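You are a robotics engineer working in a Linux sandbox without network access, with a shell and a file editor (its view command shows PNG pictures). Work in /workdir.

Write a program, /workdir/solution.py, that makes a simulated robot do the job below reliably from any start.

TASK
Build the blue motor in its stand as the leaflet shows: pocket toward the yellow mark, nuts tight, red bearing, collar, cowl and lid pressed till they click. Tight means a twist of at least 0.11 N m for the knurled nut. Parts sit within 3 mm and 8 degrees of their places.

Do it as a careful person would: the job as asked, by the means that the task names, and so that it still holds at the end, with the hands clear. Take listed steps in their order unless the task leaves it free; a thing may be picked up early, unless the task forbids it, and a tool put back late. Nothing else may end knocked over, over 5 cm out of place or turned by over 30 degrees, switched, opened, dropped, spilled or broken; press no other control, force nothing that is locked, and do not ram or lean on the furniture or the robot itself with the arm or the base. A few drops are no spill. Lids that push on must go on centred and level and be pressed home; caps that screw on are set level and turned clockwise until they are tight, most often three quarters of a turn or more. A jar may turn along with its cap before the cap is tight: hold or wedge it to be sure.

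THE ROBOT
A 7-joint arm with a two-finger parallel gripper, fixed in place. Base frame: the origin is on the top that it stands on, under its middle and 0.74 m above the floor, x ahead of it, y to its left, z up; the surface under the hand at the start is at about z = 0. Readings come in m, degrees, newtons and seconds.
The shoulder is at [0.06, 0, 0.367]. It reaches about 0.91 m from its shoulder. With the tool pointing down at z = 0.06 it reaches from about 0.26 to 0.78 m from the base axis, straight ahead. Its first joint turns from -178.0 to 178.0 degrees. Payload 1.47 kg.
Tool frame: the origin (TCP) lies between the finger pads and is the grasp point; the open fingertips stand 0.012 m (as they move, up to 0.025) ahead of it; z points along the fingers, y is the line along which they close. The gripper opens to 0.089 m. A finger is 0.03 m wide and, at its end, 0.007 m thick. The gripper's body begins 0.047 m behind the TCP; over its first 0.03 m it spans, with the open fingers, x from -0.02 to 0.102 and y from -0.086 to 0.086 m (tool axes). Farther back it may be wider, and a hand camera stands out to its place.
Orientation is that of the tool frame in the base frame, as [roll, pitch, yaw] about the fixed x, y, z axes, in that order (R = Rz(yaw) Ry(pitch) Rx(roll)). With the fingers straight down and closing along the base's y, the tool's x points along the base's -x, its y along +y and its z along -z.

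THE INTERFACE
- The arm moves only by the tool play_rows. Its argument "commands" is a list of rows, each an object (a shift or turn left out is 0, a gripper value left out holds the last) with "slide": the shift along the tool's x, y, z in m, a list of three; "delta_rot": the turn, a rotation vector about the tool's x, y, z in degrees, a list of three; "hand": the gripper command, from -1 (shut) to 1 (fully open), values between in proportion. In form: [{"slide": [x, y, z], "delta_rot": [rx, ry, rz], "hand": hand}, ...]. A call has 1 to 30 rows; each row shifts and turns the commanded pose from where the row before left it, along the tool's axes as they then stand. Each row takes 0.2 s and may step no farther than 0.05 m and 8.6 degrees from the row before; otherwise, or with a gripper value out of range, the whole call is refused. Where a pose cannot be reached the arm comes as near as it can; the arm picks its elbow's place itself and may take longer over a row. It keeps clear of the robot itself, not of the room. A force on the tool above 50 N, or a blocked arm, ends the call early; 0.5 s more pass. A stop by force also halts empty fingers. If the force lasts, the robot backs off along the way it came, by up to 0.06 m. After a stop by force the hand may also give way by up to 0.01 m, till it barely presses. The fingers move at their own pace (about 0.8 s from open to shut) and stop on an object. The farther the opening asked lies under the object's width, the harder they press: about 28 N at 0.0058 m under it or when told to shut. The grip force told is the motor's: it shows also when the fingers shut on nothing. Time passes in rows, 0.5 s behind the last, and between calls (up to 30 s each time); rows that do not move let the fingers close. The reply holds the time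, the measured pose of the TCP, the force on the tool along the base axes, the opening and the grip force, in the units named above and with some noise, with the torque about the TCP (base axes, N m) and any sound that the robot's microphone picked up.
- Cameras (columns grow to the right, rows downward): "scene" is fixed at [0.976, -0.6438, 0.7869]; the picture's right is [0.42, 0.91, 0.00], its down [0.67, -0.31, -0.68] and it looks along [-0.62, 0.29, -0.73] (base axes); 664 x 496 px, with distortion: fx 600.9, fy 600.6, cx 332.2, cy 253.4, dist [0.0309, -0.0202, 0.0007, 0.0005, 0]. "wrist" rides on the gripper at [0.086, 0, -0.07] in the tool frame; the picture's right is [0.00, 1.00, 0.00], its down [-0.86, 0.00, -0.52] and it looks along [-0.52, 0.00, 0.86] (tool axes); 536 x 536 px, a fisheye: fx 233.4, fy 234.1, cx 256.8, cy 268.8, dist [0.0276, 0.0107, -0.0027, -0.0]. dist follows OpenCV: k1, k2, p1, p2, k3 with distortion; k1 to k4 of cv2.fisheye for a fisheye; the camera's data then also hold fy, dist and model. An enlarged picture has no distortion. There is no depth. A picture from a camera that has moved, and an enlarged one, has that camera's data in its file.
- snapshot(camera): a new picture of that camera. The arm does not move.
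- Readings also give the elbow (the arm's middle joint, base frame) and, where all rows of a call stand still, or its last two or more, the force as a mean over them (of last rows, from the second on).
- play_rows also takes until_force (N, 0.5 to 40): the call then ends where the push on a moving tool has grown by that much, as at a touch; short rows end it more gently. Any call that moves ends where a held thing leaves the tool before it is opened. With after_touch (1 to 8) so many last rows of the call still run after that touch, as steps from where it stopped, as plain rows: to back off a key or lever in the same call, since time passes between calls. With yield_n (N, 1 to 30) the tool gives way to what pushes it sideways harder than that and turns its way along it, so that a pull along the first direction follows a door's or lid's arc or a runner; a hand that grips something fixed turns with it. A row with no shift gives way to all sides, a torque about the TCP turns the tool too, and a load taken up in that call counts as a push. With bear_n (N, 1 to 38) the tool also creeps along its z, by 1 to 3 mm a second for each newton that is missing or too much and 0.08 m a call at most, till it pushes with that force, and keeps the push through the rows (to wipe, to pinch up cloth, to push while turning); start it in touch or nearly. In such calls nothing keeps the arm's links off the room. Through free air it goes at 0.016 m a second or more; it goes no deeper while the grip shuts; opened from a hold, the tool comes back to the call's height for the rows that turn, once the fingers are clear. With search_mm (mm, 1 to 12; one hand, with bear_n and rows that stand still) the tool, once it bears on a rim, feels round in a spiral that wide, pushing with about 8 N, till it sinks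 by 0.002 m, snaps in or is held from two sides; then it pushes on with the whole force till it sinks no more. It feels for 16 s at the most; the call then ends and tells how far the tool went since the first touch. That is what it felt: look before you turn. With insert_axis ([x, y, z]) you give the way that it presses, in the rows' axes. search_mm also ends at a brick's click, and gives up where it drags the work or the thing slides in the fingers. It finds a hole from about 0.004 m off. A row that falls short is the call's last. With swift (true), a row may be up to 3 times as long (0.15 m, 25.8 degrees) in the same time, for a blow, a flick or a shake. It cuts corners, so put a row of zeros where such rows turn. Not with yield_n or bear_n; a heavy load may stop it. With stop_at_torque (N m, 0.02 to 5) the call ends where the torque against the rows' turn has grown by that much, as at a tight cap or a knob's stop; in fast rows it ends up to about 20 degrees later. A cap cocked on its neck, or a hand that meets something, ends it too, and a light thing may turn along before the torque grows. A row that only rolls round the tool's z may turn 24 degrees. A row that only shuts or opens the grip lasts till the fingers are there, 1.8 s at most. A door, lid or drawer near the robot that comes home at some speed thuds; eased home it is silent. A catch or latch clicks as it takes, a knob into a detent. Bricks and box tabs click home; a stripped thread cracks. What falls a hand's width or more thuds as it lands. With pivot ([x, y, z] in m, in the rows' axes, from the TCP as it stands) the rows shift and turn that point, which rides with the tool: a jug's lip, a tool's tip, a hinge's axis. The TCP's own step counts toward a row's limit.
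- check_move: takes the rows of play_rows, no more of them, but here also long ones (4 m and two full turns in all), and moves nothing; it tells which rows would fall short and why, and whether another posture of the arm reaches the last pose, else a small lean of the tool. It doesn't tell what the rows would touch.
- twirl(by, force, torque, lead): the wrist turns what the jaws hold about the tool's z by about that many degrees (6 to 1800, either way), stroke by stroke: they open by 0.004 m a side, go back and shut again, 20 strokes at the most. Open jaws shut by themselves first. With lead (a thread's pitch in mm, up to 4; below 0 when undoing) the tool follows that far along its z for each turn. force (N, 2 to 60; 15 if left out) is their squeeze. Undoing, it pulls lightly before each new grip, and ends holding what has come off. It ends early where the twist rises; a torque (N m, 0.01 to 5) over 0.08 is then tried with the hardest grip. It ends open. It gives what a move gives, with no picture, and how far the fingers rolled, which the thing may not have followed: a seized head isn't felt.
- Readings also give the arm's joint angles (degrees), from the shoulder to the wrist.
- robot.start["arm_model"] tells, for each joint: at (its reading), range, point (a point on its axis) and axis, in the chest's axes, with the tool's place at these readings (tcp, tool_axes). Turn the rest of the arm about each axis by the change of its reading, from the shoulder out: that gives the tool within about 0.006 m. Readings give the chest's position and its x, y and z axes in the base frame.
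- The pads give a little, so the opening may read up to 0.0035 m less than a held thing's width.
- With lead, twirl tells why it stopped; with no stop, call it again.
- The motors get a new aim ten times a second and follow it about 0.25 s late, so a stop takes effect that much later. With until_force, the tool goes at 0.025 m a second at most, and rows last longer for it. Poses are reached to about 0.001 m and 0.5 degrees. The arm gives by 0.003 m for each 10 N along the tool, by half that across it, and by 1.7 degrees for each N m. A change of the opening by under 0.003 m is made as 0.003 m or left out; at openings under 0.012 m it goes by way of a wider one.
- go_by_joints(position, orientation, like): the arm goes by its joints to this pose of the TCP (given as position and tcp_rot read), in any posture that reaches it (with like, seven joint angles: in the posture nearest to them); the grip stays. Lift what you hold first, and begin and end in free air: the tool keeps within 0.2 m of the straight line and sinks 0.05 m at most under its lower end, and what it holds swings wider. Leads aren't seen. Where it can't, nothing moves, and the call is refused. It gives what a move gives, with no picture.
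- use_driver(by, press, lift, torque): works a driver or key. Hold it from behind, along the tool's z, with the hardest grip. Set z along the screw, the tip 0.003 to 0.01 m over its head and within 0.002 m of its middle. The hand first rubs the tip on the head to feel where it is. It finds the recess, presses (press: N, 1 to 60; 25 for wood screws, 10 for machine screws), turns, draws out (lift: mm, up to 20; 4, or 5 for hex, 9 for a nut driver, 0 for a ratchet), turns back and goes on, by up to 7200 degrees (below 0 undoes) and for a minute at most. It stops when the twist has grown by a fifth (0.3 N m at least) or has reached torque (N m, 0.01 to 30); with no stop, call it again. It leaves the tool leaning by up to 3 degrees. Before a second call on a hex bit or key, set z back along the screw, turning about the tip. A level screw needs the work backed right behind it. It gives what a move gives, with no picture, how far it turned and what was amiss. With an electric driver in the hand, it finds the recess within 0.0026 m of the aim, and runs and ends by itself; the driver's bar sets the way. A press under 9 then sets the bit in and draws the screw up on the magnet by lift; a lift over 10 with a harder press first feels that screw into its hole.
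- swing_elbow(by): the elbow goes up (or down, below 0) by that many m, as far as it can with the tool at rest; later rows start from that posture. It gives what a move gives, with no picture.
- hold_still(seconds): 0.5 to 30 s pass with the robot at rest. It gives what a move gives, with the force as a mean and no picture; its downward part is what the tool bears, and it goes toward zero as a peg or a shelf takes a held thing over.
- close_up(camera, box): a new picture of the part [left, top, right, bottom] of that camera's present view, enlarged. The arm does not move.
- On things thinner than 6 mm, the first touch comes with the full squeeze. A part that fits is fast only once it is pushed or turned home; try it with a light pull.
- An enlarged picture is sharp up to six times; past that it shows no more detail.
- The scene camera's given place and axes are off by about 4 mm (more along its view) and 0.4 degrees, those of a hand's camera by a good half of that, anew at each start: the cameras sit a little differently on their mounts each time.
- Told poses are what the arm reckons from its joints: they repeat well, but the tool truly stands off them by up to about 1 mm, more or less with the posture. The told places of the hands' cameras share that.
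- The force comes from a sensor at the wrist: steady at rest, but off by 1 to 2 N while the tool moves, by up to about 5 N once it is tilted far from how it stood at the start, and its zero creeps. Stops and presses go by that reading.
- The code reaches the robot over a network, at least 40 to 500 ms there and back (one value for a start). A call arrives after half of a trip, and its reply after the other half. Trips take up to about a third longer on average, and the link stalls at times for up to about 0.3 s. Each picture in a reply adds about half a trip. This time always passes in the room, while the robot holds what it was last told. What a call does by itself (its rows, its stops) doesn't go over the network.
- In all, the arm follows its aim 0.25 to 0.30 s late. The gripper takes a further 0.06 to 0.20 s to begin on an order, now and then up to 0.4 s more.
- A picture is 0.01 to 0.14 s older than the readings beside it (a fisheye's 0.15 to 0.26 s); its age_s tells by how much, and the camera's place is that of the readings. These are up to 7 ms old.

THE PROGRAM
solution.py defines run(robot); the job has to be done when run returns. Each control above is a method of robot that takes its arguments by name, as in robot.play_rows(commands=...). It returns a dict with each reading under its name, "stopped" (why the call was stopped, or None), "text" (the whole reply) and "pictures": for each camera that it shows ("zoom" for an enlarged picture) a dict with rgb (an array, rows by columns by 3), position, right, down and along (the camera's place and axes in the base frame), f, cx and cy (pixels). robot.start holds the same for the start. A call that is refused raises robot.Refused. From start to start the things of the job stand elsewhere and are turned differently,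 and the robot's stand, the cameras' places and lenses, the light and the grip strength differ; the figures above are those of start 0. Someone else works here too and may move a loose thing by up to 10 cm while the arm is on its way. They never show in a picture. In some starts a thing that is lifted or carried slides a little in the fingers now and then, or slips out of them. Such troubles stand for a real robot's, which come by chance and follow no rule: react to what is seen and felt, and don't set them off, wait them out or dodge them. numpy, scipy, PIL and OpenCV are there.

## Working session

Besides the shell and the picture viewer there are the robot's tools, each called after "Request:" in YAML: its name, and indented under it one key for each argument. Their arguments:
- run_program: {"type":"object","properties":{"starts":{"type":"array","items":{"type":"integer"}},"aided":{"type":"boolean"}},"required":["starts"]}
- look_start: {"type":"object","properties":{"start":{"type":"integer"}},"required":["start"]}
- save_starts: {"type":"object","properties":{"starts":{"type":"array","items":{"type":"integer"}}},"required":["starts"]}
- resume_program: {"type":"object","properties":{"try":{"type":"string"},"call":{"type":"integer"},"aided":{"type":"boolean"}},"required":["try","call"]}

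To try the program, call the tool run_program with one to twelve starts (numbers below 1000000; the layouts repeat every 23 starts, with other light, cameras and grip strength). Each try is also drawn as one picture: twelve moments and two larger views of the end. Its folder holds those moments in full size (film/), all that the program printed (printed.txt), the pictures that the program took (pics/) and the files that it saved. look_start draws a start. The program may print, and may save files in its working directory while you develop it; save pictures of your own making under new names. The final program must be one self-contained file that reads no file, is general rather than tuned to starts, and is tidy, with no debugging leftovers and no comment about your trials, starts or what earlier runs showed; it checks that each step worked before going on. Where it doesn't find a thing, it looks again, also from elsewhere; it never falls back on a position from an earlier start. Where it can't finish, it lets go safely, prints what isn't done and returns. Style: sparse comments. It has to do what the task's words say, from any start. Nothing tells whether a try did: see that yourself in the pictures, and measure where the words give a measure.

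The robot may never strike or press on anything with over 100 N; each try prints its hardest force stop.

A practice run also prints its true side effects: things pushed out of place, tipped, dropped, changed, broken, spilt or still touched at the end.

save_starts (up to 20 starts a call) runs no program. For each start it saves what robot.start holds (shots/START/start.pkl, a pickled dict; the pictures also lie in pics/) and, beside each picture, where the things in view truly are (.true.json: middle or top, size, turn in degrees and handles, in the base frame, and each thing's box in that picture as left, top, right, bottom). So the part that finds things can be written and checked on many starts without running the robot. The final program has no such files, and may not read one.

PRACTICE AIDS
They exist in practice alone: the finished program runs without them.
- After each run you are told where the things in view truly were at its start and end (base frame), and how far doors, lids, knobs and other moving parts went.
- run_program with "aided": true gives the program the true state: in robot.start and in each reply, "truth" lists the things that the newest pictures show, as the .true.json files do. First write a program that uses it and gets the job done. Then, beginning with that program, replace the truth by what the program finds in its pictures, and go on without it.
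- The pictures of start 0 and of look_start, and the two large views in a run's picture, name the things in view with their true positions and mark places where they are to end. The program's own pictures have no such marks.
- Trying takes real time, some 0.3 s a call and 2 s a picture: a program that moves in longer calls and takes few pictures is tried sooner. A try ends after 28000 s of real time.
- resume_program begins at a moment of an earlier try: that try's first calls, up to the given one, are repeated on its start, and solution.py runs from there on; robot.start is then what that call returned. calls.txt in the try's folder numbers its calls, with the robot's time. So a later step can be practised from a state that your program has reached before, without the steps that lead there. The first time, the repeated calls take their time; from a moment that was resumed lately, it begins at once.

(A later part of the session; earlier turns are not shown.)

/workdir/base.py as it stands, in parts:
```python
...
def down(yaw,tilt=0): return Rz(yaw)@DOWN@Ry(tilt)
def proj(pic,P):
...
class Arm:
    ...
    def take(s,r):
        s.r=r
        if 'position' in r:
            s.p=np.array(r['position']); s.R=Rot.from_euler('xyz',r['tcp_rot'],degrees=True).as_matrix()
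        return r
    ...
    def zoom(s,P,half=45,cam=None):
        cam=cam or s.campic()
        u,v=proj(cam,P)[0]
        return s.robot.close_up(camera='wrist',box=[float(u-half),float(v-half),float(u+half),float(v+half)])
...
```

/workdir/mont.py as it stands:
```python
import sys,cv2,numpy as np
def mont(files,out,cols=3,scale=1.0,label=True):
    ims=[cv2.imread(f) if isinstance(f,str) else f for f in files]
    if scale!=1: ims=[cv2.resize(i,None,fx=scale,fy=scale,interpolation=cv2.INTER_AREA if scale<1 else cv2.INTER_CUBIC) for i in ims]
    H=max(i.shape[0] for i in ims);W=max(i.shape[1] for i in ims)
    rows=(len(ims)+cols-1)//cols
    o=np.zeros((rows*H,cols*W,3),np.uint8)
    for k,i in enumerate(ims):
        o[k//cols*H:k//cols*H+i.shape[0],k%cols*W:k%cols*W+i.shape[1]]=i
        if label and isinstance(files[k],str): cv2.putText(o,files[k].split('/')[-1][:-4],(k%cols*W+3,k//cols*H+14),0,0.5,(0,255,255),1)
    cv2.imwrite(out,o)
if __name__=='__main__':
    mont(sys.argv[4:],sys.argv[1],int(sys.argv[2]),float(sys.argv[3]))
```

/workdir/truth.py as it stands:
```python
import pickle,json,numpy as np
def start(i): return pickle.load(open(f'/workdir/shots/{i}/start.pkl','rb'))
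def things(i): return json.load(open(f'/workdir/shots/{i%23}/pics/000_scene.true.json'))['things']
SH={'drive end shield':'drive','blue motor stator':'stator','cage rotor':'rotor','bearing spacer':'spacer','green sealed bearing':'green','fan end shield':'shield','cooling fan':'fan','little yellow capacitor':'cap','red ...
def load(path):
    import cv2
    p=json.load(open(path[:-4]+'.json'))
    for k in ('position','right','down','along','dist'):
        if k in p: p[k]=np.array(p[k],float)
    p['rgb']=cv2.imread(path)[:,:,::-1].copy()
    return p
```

Request:
run_program:
  starts: [14]
  aided: true

```text
start 14: the program ran to its end; ended at 14 s after 15 calls; force stops 0; side effects: none; picture: runs/008_start14/film.png
truly, at the start (base frame, m): drive end shield middle [0.328, -0.132, 0.04], turned -48.0 degrees; blue motor stator middle [0.11, -0.18, 0.025], turned 146.0 degrees; cage rotor middle [0.658, 0.011, 0.064], turned -19.0 degrees; bearing spacer middle [0.419, -0.244, 0.004], turned -42.0 degrees; green sealed bearing middle [0.227, -0.157, 0.004], turned 144.0 degrees; fan end shield middle [0.684, -0.296, 0.009], turned -176.0 degrees; cooling fan middle [0.678, -0.168, 0.006], turned 10.0 degrees; little yellow capacitor middle [0.192, -0.015, 0.022], turned 172.0 degrees; red sealed bearing middle [0.524, -0.03, 0.004], turned -108.0 degrees; knurled nut middle [0.288, -0.006, 0.007], turned 64.0 degrees; knurled nut middle [0.208, -0.243, 0.007], turned -171.0 degrees; knurled nut middle [0.379, -0.226, 0.007], turned -152.0 degrees; knurled nut middle [0.445, -0.285, 0.007], turned -94.0 degrees; fan collar middle [0.429, -0.321, 0.004], turned -103.0 degrees; blue fan cowl middle [0.825, -0.265, 0.018], turned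 110.0 degrees; pocket lid middle [0.544, -0.23, 0.009], turned -128.0 degrees
truly, at the end (base frame, m): drive end shield middle [0.328, -0.132, 0.04], turned -48.0 degrees; blue motor stator middle [0.11, -0.18, 0.025], turned 146.0 degrees; cage rotor middle [0.658, 0.011, 0.064], turned -19.0 degrees; bearing spacer middle [0.419, -0.244, 0.004], turned -42.0 degrees; green sealed bearing middle [0.227, -0.157, 0.004], turned 144.0 degrees; fan end shield middle [0.684, -0.296, 0.009], turned -176.0 degrees; cooling fan middle [0.678, -0.168, 0.006], turned 10.0 degrees; little yellow capacitor middle [0.192, -0.015, 0.022], turned 172.0 degrees; red sealed bearing middle [0.524, -0.03, 0.004], turned -108.0 degrees; knurled nut middle [0.288, -0.006, 0.007], turned 64.0 degrees; knurled nut middle [0.208, -0.243, 0.007], turned -171.0 degrees; knurled nut middle [0.379, -0.226, 0.007], turned -152.0 degrees; knurled nut middle [0.445, -0.285, 0.007], turned -94.0 degrees; fan collar middle [0.429, -0.321, 0.004], turned -103.0 degrees; blue fan cowl middle [0.825, -0.265, 0.018], turned 110.0 degrees; pocket lid middle [0.544, -0.23, 0.009], turned -128.0 degrees
[-14.6, 36.3, -31.2, 93.4, 21.7, 56.7, 163.4] [0.5205, -0.3805, 0.1997] [179.8, -0.3, 143.6] 1.8 None
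0.0887 [0.5203, -0.38, 0.2003] [179.8, 0.1, 143.6]
0.066 [0.5203, -0.38, 0.2002] [179.8, 0.0, 143.6]
0.0309 [0.5203, -0.38, 0.2002] [179.8, 0.0, 143.6]
0.016 [0.5203, -0.38, 0.2002] [179.8, 0.0, 143.6]
[-38.3, 31.7, -1.5, 94.9, 0.8, 53.2, 86.3] [0.5199, -0.3806, 0.2001] [-179.8, -0.2, -126.4] 8.8 None
0.016 [0.5199, -0.3804, 0.1997] [-179.8, -0.2, -126.5]
0.0653 [0.5199, -0.3804, 0.1996] [-179.8, -0.2, -126.5]
[-38.8, 36.5, 0.4, 106.0, -0.4, 37.4, -8.5] [0.5002, -0.3498, 0.0995] [-180.0, 0.0, -29.7] 13.8 None
dict_keys(['name', 'centre', 'size', 'yaw', 'tilt', 'foot_top_z']) [('knurled n', [0.445, -0.285]), ('fan colla', [0.429, -0.321])]
```

```bash
cd /workdir; cat > rect.py <<'E'
from truth import *
from base import *
def rect(pic,o,ex,ey,x0,x1,y0,y1,s,grid=10,gamma=1.0):
    xs=np.arange(x0,x1,s);ys=np.arange(y0,y1,s)
    X,Y=np.meshgrid(xs,ys)
    P=o+(X[...,None]*np.array(ex)+Y[...,None]*np.array(ey))/1000
    uv=proj(pic,P.reshape(-1,3)).reshape(*X.shape,2).astype(np.float32)
    im=cv2.remap(pic['rgb'],uv[...,0],uv[...,1],cv2.INTER_CUBIC)[:,:,::-1].copy()
    im=(255*(im/255.)**gamma).astype(np.uint8)
    if grid:
        ov=im.copy()
        for x in range(int(np.ceil(x0/grid))*grid,int(x1),grid):
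            c=int(round((x-x0)/s)); cv2.line(ov,(c,0),(c,len(ys)),(0,0,255),1)
        for y in range(int(np.ceil(y0/grid))*grid,int(y1),grid):
            c=int(round((y-y0)/s)); cv2.line(ov,(0,c),(len(xs),c),(0,0,255),1)
        im=cv2.addWeighted(im,0.7,ov,0.3,0)
        for x in range(int(np.ceil(x0/grid/2))*grid*2,int(x1),grid*2): cv2.putText(im,str(x),(int((x-x0)/s)-8,10),0,0.35,(255,255,0),1)
        for y in range(int(np.ceil(y0/grid/2))*grid*2,int(y1),grid*2): cv2.putText(im,str(y),(0,int((y-y0)/s)+3),0,0.35,(255,255,0),1)
    return im
E
python3 -c "
from rect import *
from mont import mont
import glob
f=sorted(glob.glob('runs/008_start14/pics/*zoom.png'))
p=np.array([0.5203,-0.38,0.2002]);R=Rot.from_euler('xyz',[179.8,0,143.6],degrees=True).as_matrix()
R2=Rot.from_euler('xyz',[-179.8,-0.2,-126.5],degrees=True).as_matrix()
ims=[rect(load(x),p,R[:,1],R[:,2],-100,100,-140,40,0.33,gamma=0.5) for x in f[:4]]+[rect(load(x),p,R2[:,0],R2[:,2],-80,120,-140,40,0.33,gamma=0.5) for x in f[4:]]
mont(ims,'v/a.png',3)
"
```

```text
(no output)
```

View /workdir/v/a.png

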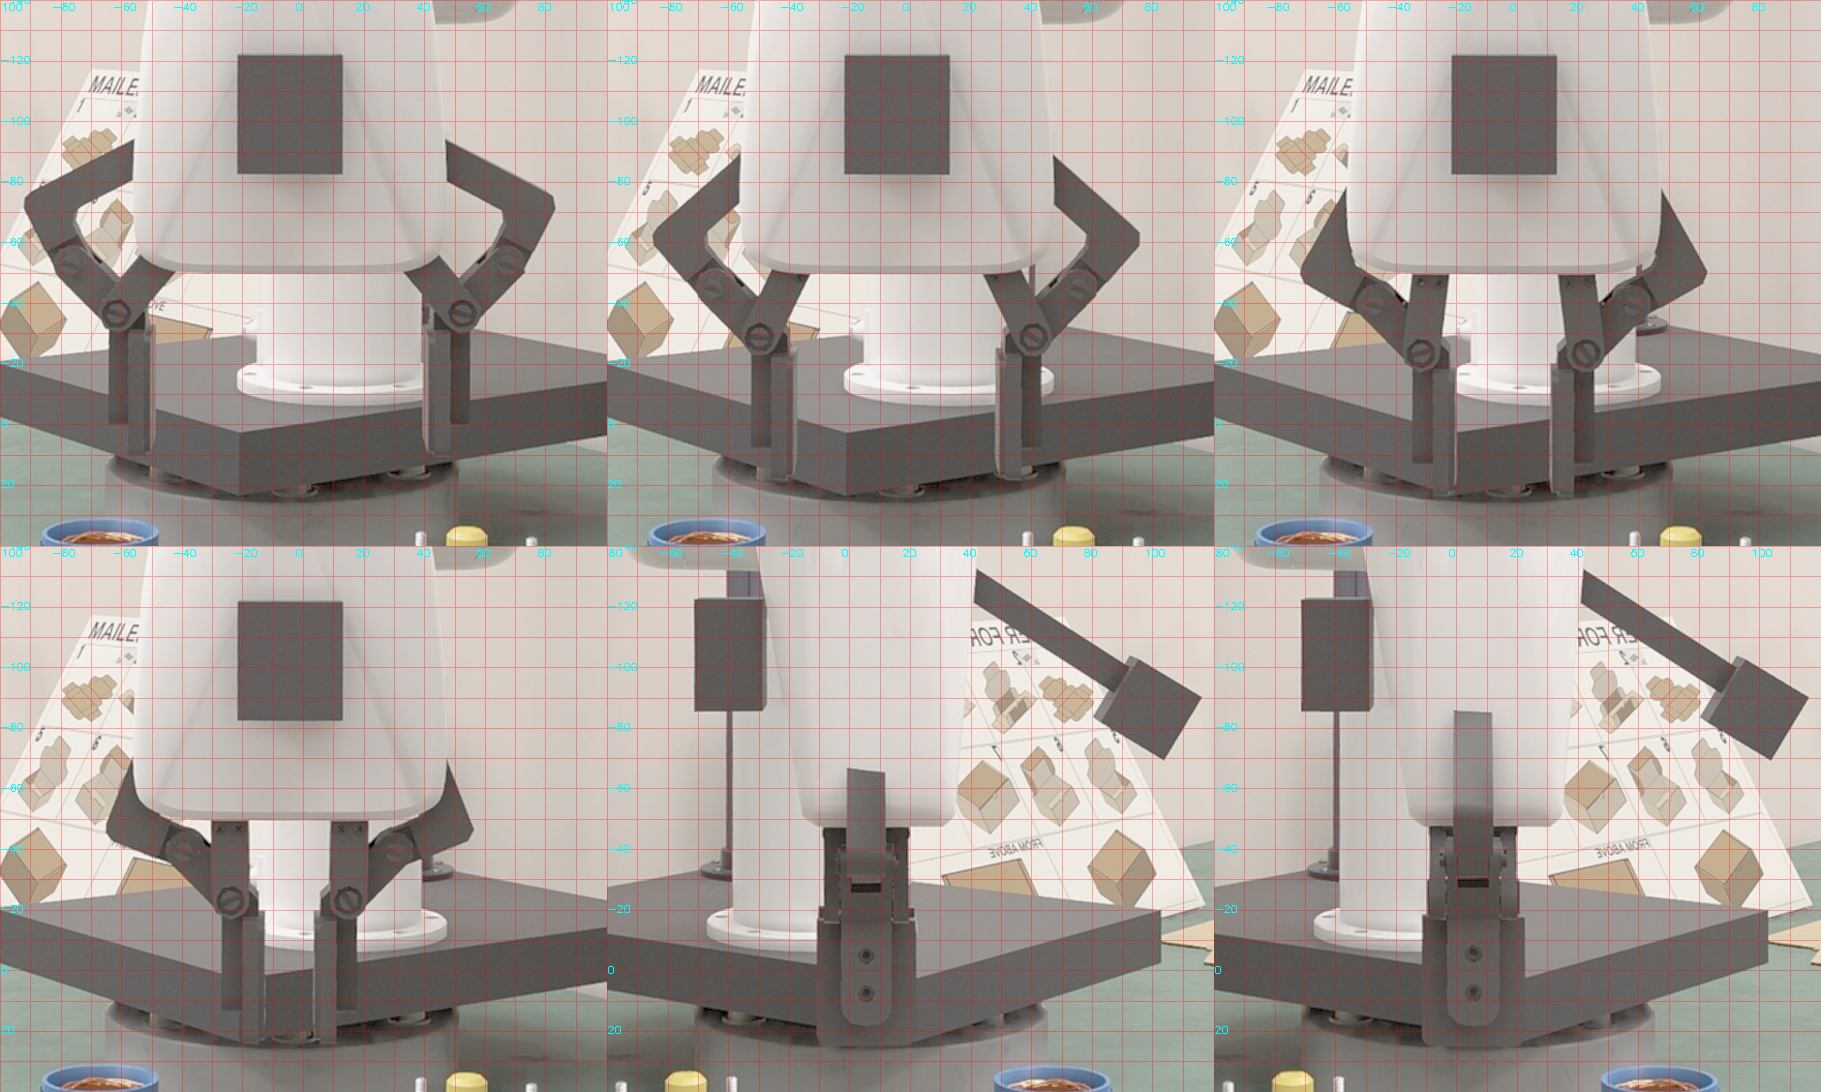

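```bash
cd /workdir; python3 -c "
from rect import *
from mont import mont
ims=[]
for i in (18,13,2,21):
    ims.append(rect(start(i)['pictures']['scene'],np.array([0,0,0.1]),[1,0,0],[0,-1,0],-220,220,-220,220,1,grid=20,gamma=0.6))
mont(ims,'v/a.png',4)
ims=[]
for i in (0,13,2,7,18,21):
    ims.append(rect(start(i)['pictures']['scene'],np.array([0,0,0.0]),[1,0,0],[0,-1,0],-100,1100,-800,800,2,grid=50,gamma=0.8))
mont(ims,'v/b.png',3)
"
```

```text
(no output)
```

View /workdir/v/a.png

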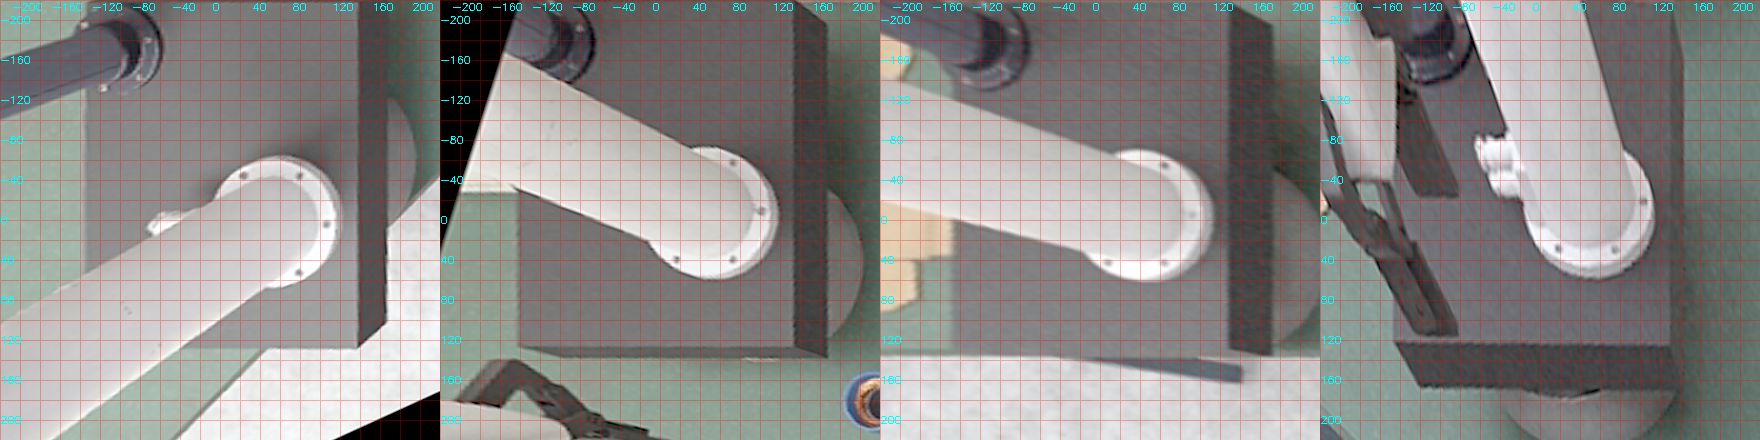

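View /workdir/v/b.png

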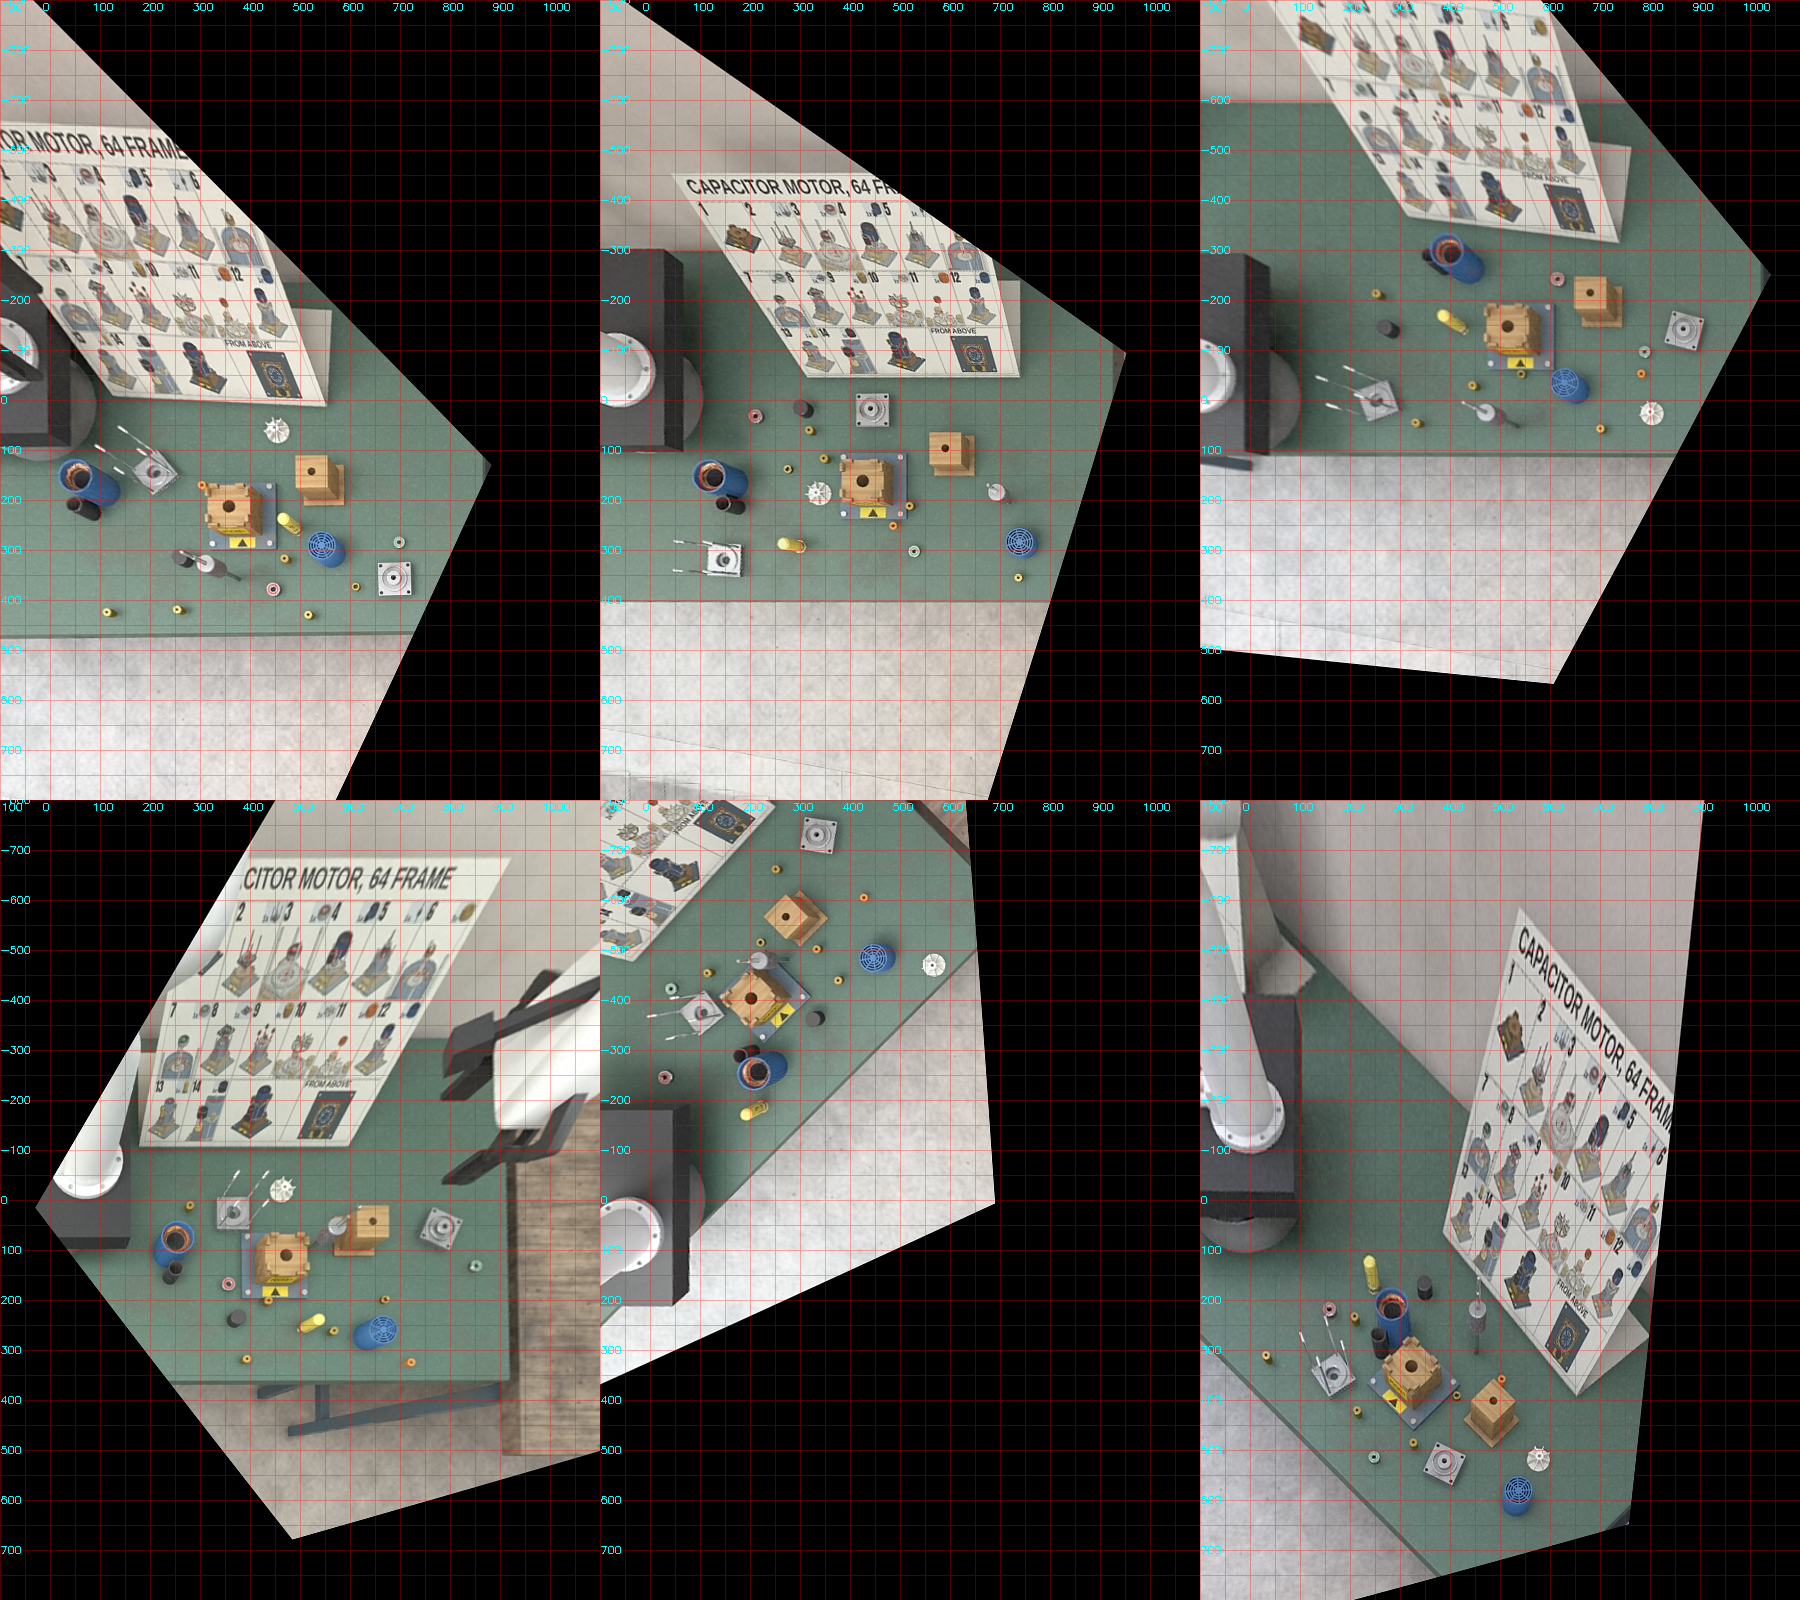

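```bash
cd /workdir; python3 -c "
from rect import *
from mont import mont
import glob
f=sorted(glob.glob('runs/004_start0/pics/*zoom.png'))
ims=[]
for z in (0.040,0.004):
  for x in (f[0],f[2],f[3]):
    ims.append(rect(load(x),np.array([0.39,-0.232,z]),[1,0,0],[0,-1,0],-75,75,-75,75,0.25,grid=5))
mont(ims,'v/a.png',3)
"
```

```text
(no output)
```

View /workdir/v/a.png

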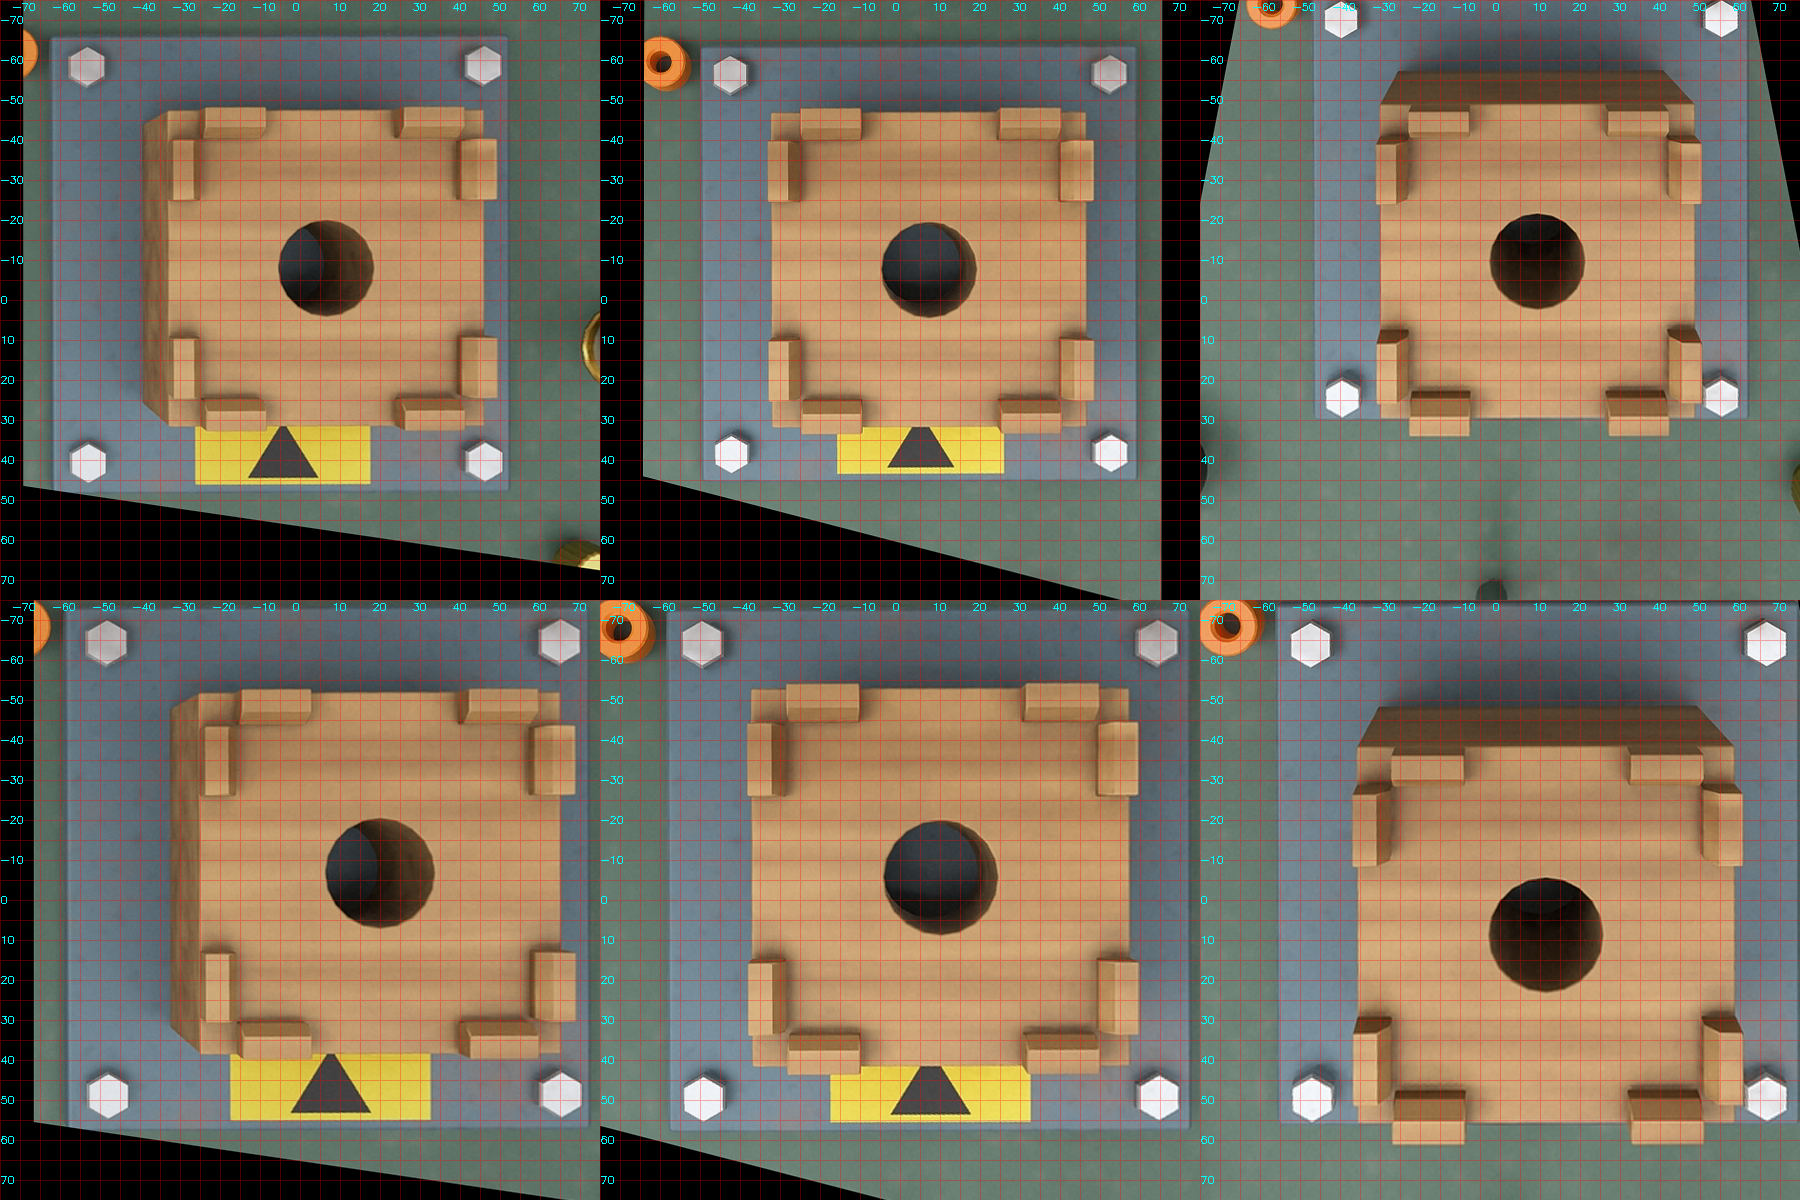

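```bash
cd /workdir; cat base.py > solution.py; cat >> solution.py <<'E'
def run(robot):
    a=Arm(robot)
    def gj(p,R,like):
        try: r=a.take(robot.go_by_joints(position=list(map(float,p)),orientation=Rot.from_matrix(R).as_euler('xyz',degrees=True).tolist(),like=like)); print(r['joint angles'],r['position'],r['tcp_rot'],r['time'],r['stopped'])
        except robot.Refused as e: print(e)
    p0=np.array([0.39,-0.23,0.2]);R0=down(150)
    gj(p0,R0,[-35,0,0,120,0,60,0])
    C=[p0.copy(),R0]
    def cmd(p,R=None,step=0.04,still=0,tag='',**kw):
        R=C[1] if R is None else R
        rows=a.rows(p,R,step,p0=C[0],R0=C[1])+[{}]*still
        r=a.take(robot.play_rows(commands=rows,**kw)); C[:]=[p.copy(),R]
        print(tag,((p-p0)*1000).round(1),'err',((a.p-p)*1000).round(1),np.degrees(Rot.from_matrix(a.R@R.T).as_rotvec()).round(1),r['time'],r['stopped'] or '')
        return r
    for k in range(2): cmd(p0)
    for k in range(1,7): cmd(p0+[0.0003*k,0,0])
    for k in range(5,-2,-1): cmd(p0+[0.0003*k,0,0])
    for k in range(1,5): cmd(p0+[0,0.0003*k,0])
    for k in range(3):
        cmd(p0+[0,0,0.03],tag='up'); cmd(p0,tag='dn')
    for k in range(2):
        cmd(p0+[0,0,0.03],tag='up'); cmd(p0,step=0.003,tag='slow'); cmd(p0,still=5,tag='wait')
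    for p,y in (([0.7,-0.3,0.2],150),([0.15,-0.35,0.2],60),([0.4,-0.05,0.2],250),([0.39,-0.23,0.2],150)):
        r=cmd(np.array(p),down(y)); print(r['joint angles'],r['elbow'])
    r=a.take(robot.swing_elbow(by=0.2)); print(r['text'])
    cmd(np.array([0.2,-0.33,0.2]),down(120));cmd(np.array([0.2,-0.33,0.04]),down(120))
    for h in (1,0.45,-0.5):
        robot.play_rows(commands=[{'hand':h}])
        r=a.take(robot.play_rows(commands=[{'slide':[0,0,0.002]}]*20,until_force=3))
        print(r['position'],r['ft_force'],r['grip_width'],r['time'],r['stopped'])
        r=a.take(robot.hold_still(seconds=0.5)); print(r['position'],r['mean force'])
        r=a.take(robot.play_rows(commands=[{'slide':[0,0,-0.02]}]));print(r['position'])
E
```

```text
(no output)
```

Request:
run_program:
  starts: [0]
  aided: true

```text
start 0: the program ran to its end; ended at 91 s after 51 calls; force stops 0; side effects: pressed on wally+ with the arm or base; picture: runs/009_start0/film.png
truly, at the start (base frame, m): drive end shield middle [0.232, -0.139, 0.04], turned 130.0 degrees; blue motor stator middle [0.117, -0.186, 0.025], turned -27.0 degrees; cage rotor middle [0.388, -0.349, 0.064], turned -56.0 degrees; bearing spacer middle [0.622, -0.367, 0.004], turned -162.0 degrees; green sealed bearing middle [0.708, -0.28, 0.004], turned 99.0 degrees; fan end shield middle [0.7, -0.354, 0.009], turned -89.0 degrees; cooling fan middle [0.468, -0.056, 0.006], turned -32.0 degrees; little yellow capacitor middle [0.503, -0.25, 0.022], turned 134.0 degrees; red sealed bearing middle [0.46, -0.371, 0.004], turned -106.0 degrees; knurled nut middle [0.487, -0.313, 0.007], turned -172.0 degrees; knurled nut middle [0.277, -0.411, 0.007], turned 16.0 degrees; knurled nut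 middle [0.532, -0.424, 0.007], turned -74.0 degrees; knurled nut middle [0.141, -0.415, 0.007], turned -118.0 degrees; fan collar middle [0.323, -0.165, 0.004], turned 43.0 degrees; blue fan cowl middle [0.571, -0.299, 0.018], turned -66.0 degrees; pocket lid middle [0.285, -0.31, 0.009], turned 15.0 degrees
truly, at the end (base frame, m): drive end shield middle [0.232, -0.139, 0.04], turned 130.0 degrees; blue motor stator middle [0.117, -0.186, 0.025], turned -27.0 degrees; cage rotor middle [0.388, -0.349, 0.064], turned -56.0 degrees; bearing spacer middle [0.622, -0.367, 0.004], turned -162.0 degrees; green sealed bearing middle [0.708, -0.28, 0.004], turned 99.0 degrees; fan end shield middle [0.7, -0.354, 0.009], turned -89.0 degrees; cooling fan middle [0.468, -0.056, 0.006], turned -32.0 degrees; little yellow capacitor middle [0.503, -0.25, 0.022], turned 134.0 degrees; red sealed bearing middle [0.46, -0.371, 0.004], turned -106.0 degrees; knurled nut middle [0.487, -0.313, 0.007], turned -172.0 degrees; knurled nut middle [0.277, -0.411, 0.007], turned 16.0 degrees; knurled nut middle [0.532, -0.424, 0.007], turned -74.0 degrees; knurled nut middle [0.141, -0.415, 0.007], turned -118.0 degrees; fan collar middle [0.323, -0.165, 0.004], turned 43.0 degrees; blue fan cowl middle [0.571, -0.299, 0.018], turned -66.0 degrees; pocket lid middle [0.285, -0.31, 0.009], turned 15.0 degrees
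 29.5 
dn [0. 0. 0.] err [ 0.1 -0.2  0.1] [ 0.2  0.1 -0. ] 30.7 
up [ 0.  0. 30.] err [-0.4  0.4  0.4] [ 0.1  0.  -0. ] 31.9 
dn [0. 0. 0.] err [-0.5  0.4 -0.7] [ 0.2  0.2 -0. ] 33.0 
up [ 0.  0. 30.] err [ 0.   0.2 -0.4] [ 0.1  0.  -0. ] 34.2 
slow [0. 0. 0.] err [0.2 0.3 0.3] [ 0.2  0.1 -0. ] 37.2 
wait [0. 0. 0.] err [0.  0.4 0.2] [ 0.2  0.1 -0. ] 39.4 
up [ 0.  0. 30.] err [ 0.3  0.5 -0.2] [ 0.1  0.  -0. ] 40.6 
slow [0. 0. 0.] err [-0.1  0.1 -0.3] [ 0.2  0.1 -0. ] 43.5 
wait [0. 0. 0.] err [-0.1  0.1 -0.1] [ 0.2  0.1 -0. ] 45.8 
 [310. -70.   0.] err [-0.6  0.   0. ] [ 0.2  0.2 -0. ] 48.5 
[-28.4, 60.8, 7.8, 45.0, -7.0, 74.8, 7.3] [0.311, -0.1282, 0.4651]
 [-240. -120.    0.] err [-0.7  0.6 -0.5] [-0.1 -0.2 -0.1] 52.2 
[-54.3, -9.0, -21.8, 149.6, -5.1, 38.8, 48.2] [0.0449, -0.0129, 0.664]
 [ 10. 180.   0.] err [-71.1 -88.8  -3.7] [ 2.7 -1.7 52.1] 57.6 stopped in row 17: the arm was blocked; the commanded pose is now the measured one
[-89.5, -37.7, 63.4, 156.4, 46.1, 54.6, 174.0] [0.1059, 0.161, 0.613]
 [0. 0. 0.] err [-54.1  86.7  -3.4] [  0.4  -4.3 148.1] 59.0 stopped in row 2: the arm was blocked; the commanded pose is now the measured one
[-94.7, -40.6, 67.6, 154.6, 49.8, 57.2, 175.1] [0.123, 0.171, 0.6029]
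time: 60.2
position: [0.336, -0.1431, 0.1965]
tcp_rot: [177.9, -2.5, 118.2]
ft_force: [0.1, -0.1, 0.4]
moment: [0.02, 0.0, 0.0]
grip_width: 0.0888
grip_force: 0.1
joint angles: [-94.6, -40.6, 67.6, 154.6, 49.8, 57.1, 175.1]
elbow: [0.123, 0.171, 0.6029]
out of reach, approached as far as the arm can: row 1
the upper arm leant on something, up to 16 N
chest position: [-0.0001, -0.0, 0.367]
chest axes: [[1.0, 0.0, -0.0001], [0.0, 1.0, 0.0002], [0.0001, -0.0002, 1.0]]
hardest press of base, trunk or arm so far: 229 N
stops so far: 2
 [-190. -100.    0.] err [138.3 188.9  -4.1] [ -1.   -5.5 178.3] 61.4 stopped in row 2: the arm was blocked (upper arm on something outside); the commanded pose is now the measured one
 [-190. -100. -160.] err [138.7 176.4 150.3] [ -1.   -5.5 178.2] 63.4 stopped in row 2: the arm was blocked; the commanded pose is now the measured one
[0.3391, -0.151, 0.15] [0.1, -0.3, 0.1] 0.0888 69.6 None
[0.3391, -0.151, 0.1501] [0.23, -0.26, 0.17]
[0.3389, -0.1524, 0.1703]
[0.3395, -0.1499, 0.1306] [0.4, -0.3, 0.4] 0.0647 78.7 None
[0.3396, -0.1498, 0.1307] [0.31, -0.34, 0.32]
[0.3391, -0.1506, 0.1508]
[0.3392, -0.1481, 0.1106] [0.1, -0.2, 0.3] 0.0216 88.2 None
[0.3392, -0.1481, 0.1107] [0.17, -0.08, 0.26]
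[0.3393, -0.1494, 0.1304]
```

```bash
cd /workdir; d=$(ls -d runs/* | tail -1); head -42 $d/printed.txt
```

```text
[-43.5, -0.7, 8.5, 141.0, 0.3, 39.9, -5.3] [0.3901, -0.2305, 0.1991] [-179.9, 0.2, -29.9] 3.9 None
 [0. 0. 0.] err [ 0.2 -0.4  0.3] [ 0.2  0.1 -0. ] 5.1 
 [0. 0. 0.] err [ 0.2 -0.4  0.3] [ 0.2  0.1 -0. ] 6.2 
 [0.3 0.  0. ] err [-0.1 -0.4  0.3] [ 0.2  0.1 -0. ] 7.4 
 [0.6 0.  0. ] err [-0.4 -0.4  0.3] [ 0.2  0.1 -0. ] 8.6 
 [0.9 0.  0. ] err [0.7 0.2 0.2] [ 0.2  0.1 -0. ] 9.8 
 [1.2 0.  0. ] err [0.2 0.2 0.2] [ 0.2  0.1 -0. ] 11.0 
 [1.5 0.  0. ] err [-0.1  0.2  0.2] [ 0.2  0.1 -0. ] 12.2 
 [1.8 0.  0. ] err [ 0.7 -0.2  0.3] [ 0.2  0.1 -0. ] 13.3 
 [1.5 0.  0. ] err [-0.2  0.2  0.3] [ 0.1  0.  -0. ] 14.4 
 [1.2 0.  0. ] err [0.1 0.2 0.2] [ 0.2  0.1 -0. ] 15.5 
 [0.9 0.  0. ] err [0.4 0.2 0.2] [ 0.2  0.1 -0. ] 16.6 
 [0.6 0.  0. ] err [0.6 0.2 0.2] [ 0.2  0.1 -0. ] 17.8 
 [0.3 0.  0. ] err [-0.2 -0.2  0.3] [ 0.2  0.1 -0. ] 18.9 
 [0. 0. 0.] err [ 0.1 -0.2  0.3] [ 0.2  0.1 -0. ] 20.1 
 [-0.3  0.   0. ] err [ 0.4 -0.2  0.3] [ 0.2  0.1 -0. ] 21.2 
 [0.  0.3 0. ] err [ 0.1 -0.5  0.3] [ 0.2  0.1 -0. ] 22.4 
 [0.  0.6 0. ] err [0.5 0.1 0.1] [ 0.2  0.1 -0. ] 23.6 
 [0.  0.9 0. ] err [-0.4  0.2  0. ] [ 0.2  0.1 -0. ] 24.8 
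 [0.  1.2 0. ] err [-0.3 -0.2  0.1] [ 0.2  0.1 -0. ] 26.0 
up [ 0.  0. 30.] err [ 0.4 -0.1  0.3] [ 0.1 -0.1 -0. ] 27.1 
dn [0. 0. 0.] err [0.5 0.4 0.1] [ 0.2  0.1 -0. ] 28.3 
up [ 0.  0. 30.] err [-0.4  0.3 -0.1] [ 0.1  0.  -0. ] 29.5 
dn [0. 0. 0.] err [ 0.1 -0.2  0.1] [ 0.2  0.1 -0. ] 30.7 
up [ 0.  0. 30.] err [-0.4  0.4  0.4] [ 0.1  0.  -0. ] 31.9 
dn [0. 0. 0.] err [-0.5  0.4 -0.7] [ 0.2  0.2 -0. ] 33.0 
up [ 0.  0. 30.] err [ 0.   0.2 -0.4] [ 0.1  0.  -0. ] 34.2 
slow [0. 0. 0.] err [0.2 0.3 0.3] [ 0.2  0.1 -0. ] 37.2 
wait [0. 0. 0.] err [0.  0.4 0.2] [ 0.2  0.1 -0. ] 39.4 
up [ 0.  0. 30.] err [ 0.3  0.5 -0.2] [ 0.1  0.  -0. ] 40.6 
slow [0. 0. 0.] err [-0.1  0.1 -0.3] [ 0.2  0.1 -0. ] 43.5 
wait [0. 0. 0.] err [-0.1  0.1 -0.1] [ 0.2  0.1 -0. ] 45.8 
 [310. -70.   0.] err [-0.6  0.   0. ] [ 0.2  0.2 -0. ] 48.5 
[-28.4, 60.8, 7.8, 45.0, -7.0, 74.8, 7.3] [0.311, -0.1282, 0.4651]
 [-240. -120.    0.] err [-0.7  0.6 -0.5] [-0.1 -0.2 -0.1] 52.2 
[-54.3, -9.0, -21.8, 149.6, -5.1, 38.8, 48.2] [0.0449, -0.0129, 0.664]
 [ 10. 180.   0.] err [-71.1 -88.8  -3.7] [ 2.7 -1.7 52.1] 57.6 stopped in row 17: the arm was blocked; the commanded pose is now the measured one
[-89.5, -37.7, 63.4, 156.4, 46.1, 54.6, 174.0] [0.1059, 0.161, 0.613]
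 [0. 0. 0.] err [-54.1  86.7  -3.4] [  0.4  -4.3 148.1] 59.0 stopped in row 2: the arm was blocked; the commanded pose is now the measured one
[-94.7, -40.6, 67.6, 154.6, 49.8, 57.2, 175.1] [0.123, 0.171, 0.6029]
time: 60.2
position: [0.336, -0.1431, 0.1965]
```

Request:
save_starts:
  starts: [23,24,25,26,27,28,29,30,31,32,33,34,35,36,37,38,39,40,41,42]

```text
shots/23: start.pkl, pics/000_scene.true.json, pics/000_wrist.true.json
shots/24: start.pkl, pics/000_scene.true.json, pics/000_wrist.true.json
shots/25: start.pkl, pics/000_scene.true.json, pics/000_wrist.true.json
shots/26: start.pkl, pics/000_scene.true.json, pics/000_wrist.true.json
shots/27: start.pkl, pics/000_scene.true.json, pics/000_wrist.true.json
shots/28: start.pkl, pics/000_scene.true.json, pics/000_wrist.true.json
shots/29: start.pkl, pics/000_scene.true.json, pics/000_wrist.true.json
shots/30: start.pkl, pics/000_scene.true.json, pics/000_wrist.true.json
shots/31: start.pkl, pics/000_scene.true.json, pics/000_wrist.true.json
shots/32: start.pkl, pics/000_scene.true.json, pics/000_wrist.true.json
shots/33: start.pkl, pics/000_scene.true.json, pics/000_wrist.true.json
shots/34: start.pkl, pics/000_scene.true.json, pics/000_wrist.true.json
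shots/35: start.pkl, pics/000_scene.true.json, pics/000_wrist.true.json
shots/36: start.pkl, pics/000_scene.true.json, pics/000_wrist.true.json
shots/37: start.pkl, pics/000_scene.true.json, pics/000_wrist.true.json
shots/38: start.pkl, pics/000_scene.true.json, pics/000_wrist.true.json
shots/39: start.pkl, pics/000_scene.true.json, pics/000_wrist.true.json
shots/40: start.pkl, pics/000_scene.true.json, pics/000_wrist.true.json
shots/41: start.pkl, pics/000_scene.true.json, pics/000_wrist.true.json
shots/42: start.pkl, pics/000_scene.true.json, pics/000_wrist.true.json
```

```bash
cd /workdir; python3 -c "
from rect import *
from mont import mont
for i in range(23,43):
    a=start(i);b=start(i-23)
    ta=json.load(open(f'shots/{i}/pics/000_scene.true.json'))['things']
    print(i,a['position']==b['position'],np.abs(a['pictures']['scene']['position']-b['pictures']['scene']['position']).max().round(2),max(np.abs(np.array(x['centre'])-y['centre']).max() for x,y in zip(ta,things(i))).round(3),[round(a['pictures']['wrist'][k],1) for k in ('f','cx','cy')],end=' | ')
mont([f'shots/{i}/pics/000_wrist.png' for i in range(19,43)],'v/a.png',6,0.55)
"
```

```text
23 False 0.14 0.0 [233.4, 256.8, 268.8] | 24 False 0.09 0.0 [233.4, 256.8, 268.8] | 25 False 0.18 0.0 [233.4, 256.8, 268.8] | 26 False 0.29 0.001 [233.4, 256.8, 268.8] | 27 False 0.08 0.0 [233.4, 256.8, 268.8] | 28 False 0.25 0.0 [233.4, 256.8, 268.8] | 29 False 0.46 0.0 [233.4, 256.8, 268.8] | 30 False 0.04 0.0 [233.4, 256.8, 268.8] | 31 False 0.08 0.0 [233.4, 256.8, 268.8] | 32 False 1.21 0.0 [233.4, 256.8, 268.8] | 33 False 1.01 0.0 [233.4, 256.8, 268.8] | 34 False 0.19 0.0 [233.4, 256.8, 268.8] | 35 False 0.27 0.0 [233.4, 256.8, 268.8] | 36 False 0.06 0.0 [233.4, 256.8, 268.8] | 37 False 0.48 0.0 [233.4, 256.8, 268.8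] | 38 False 1.23 0.0 [233.4, 256.8, 268.8] | 39 False 0.18 0.0 [233.4, 256.8, 268.8] | 40 False 1.0 0.001 [233.4, 256.8, 268.8] | 41 False 0.22 0.0 [233.4, 256.8, 268.8] | 42 False 0.16 0.001 [233.4, 256.8, 268.8] | 
```

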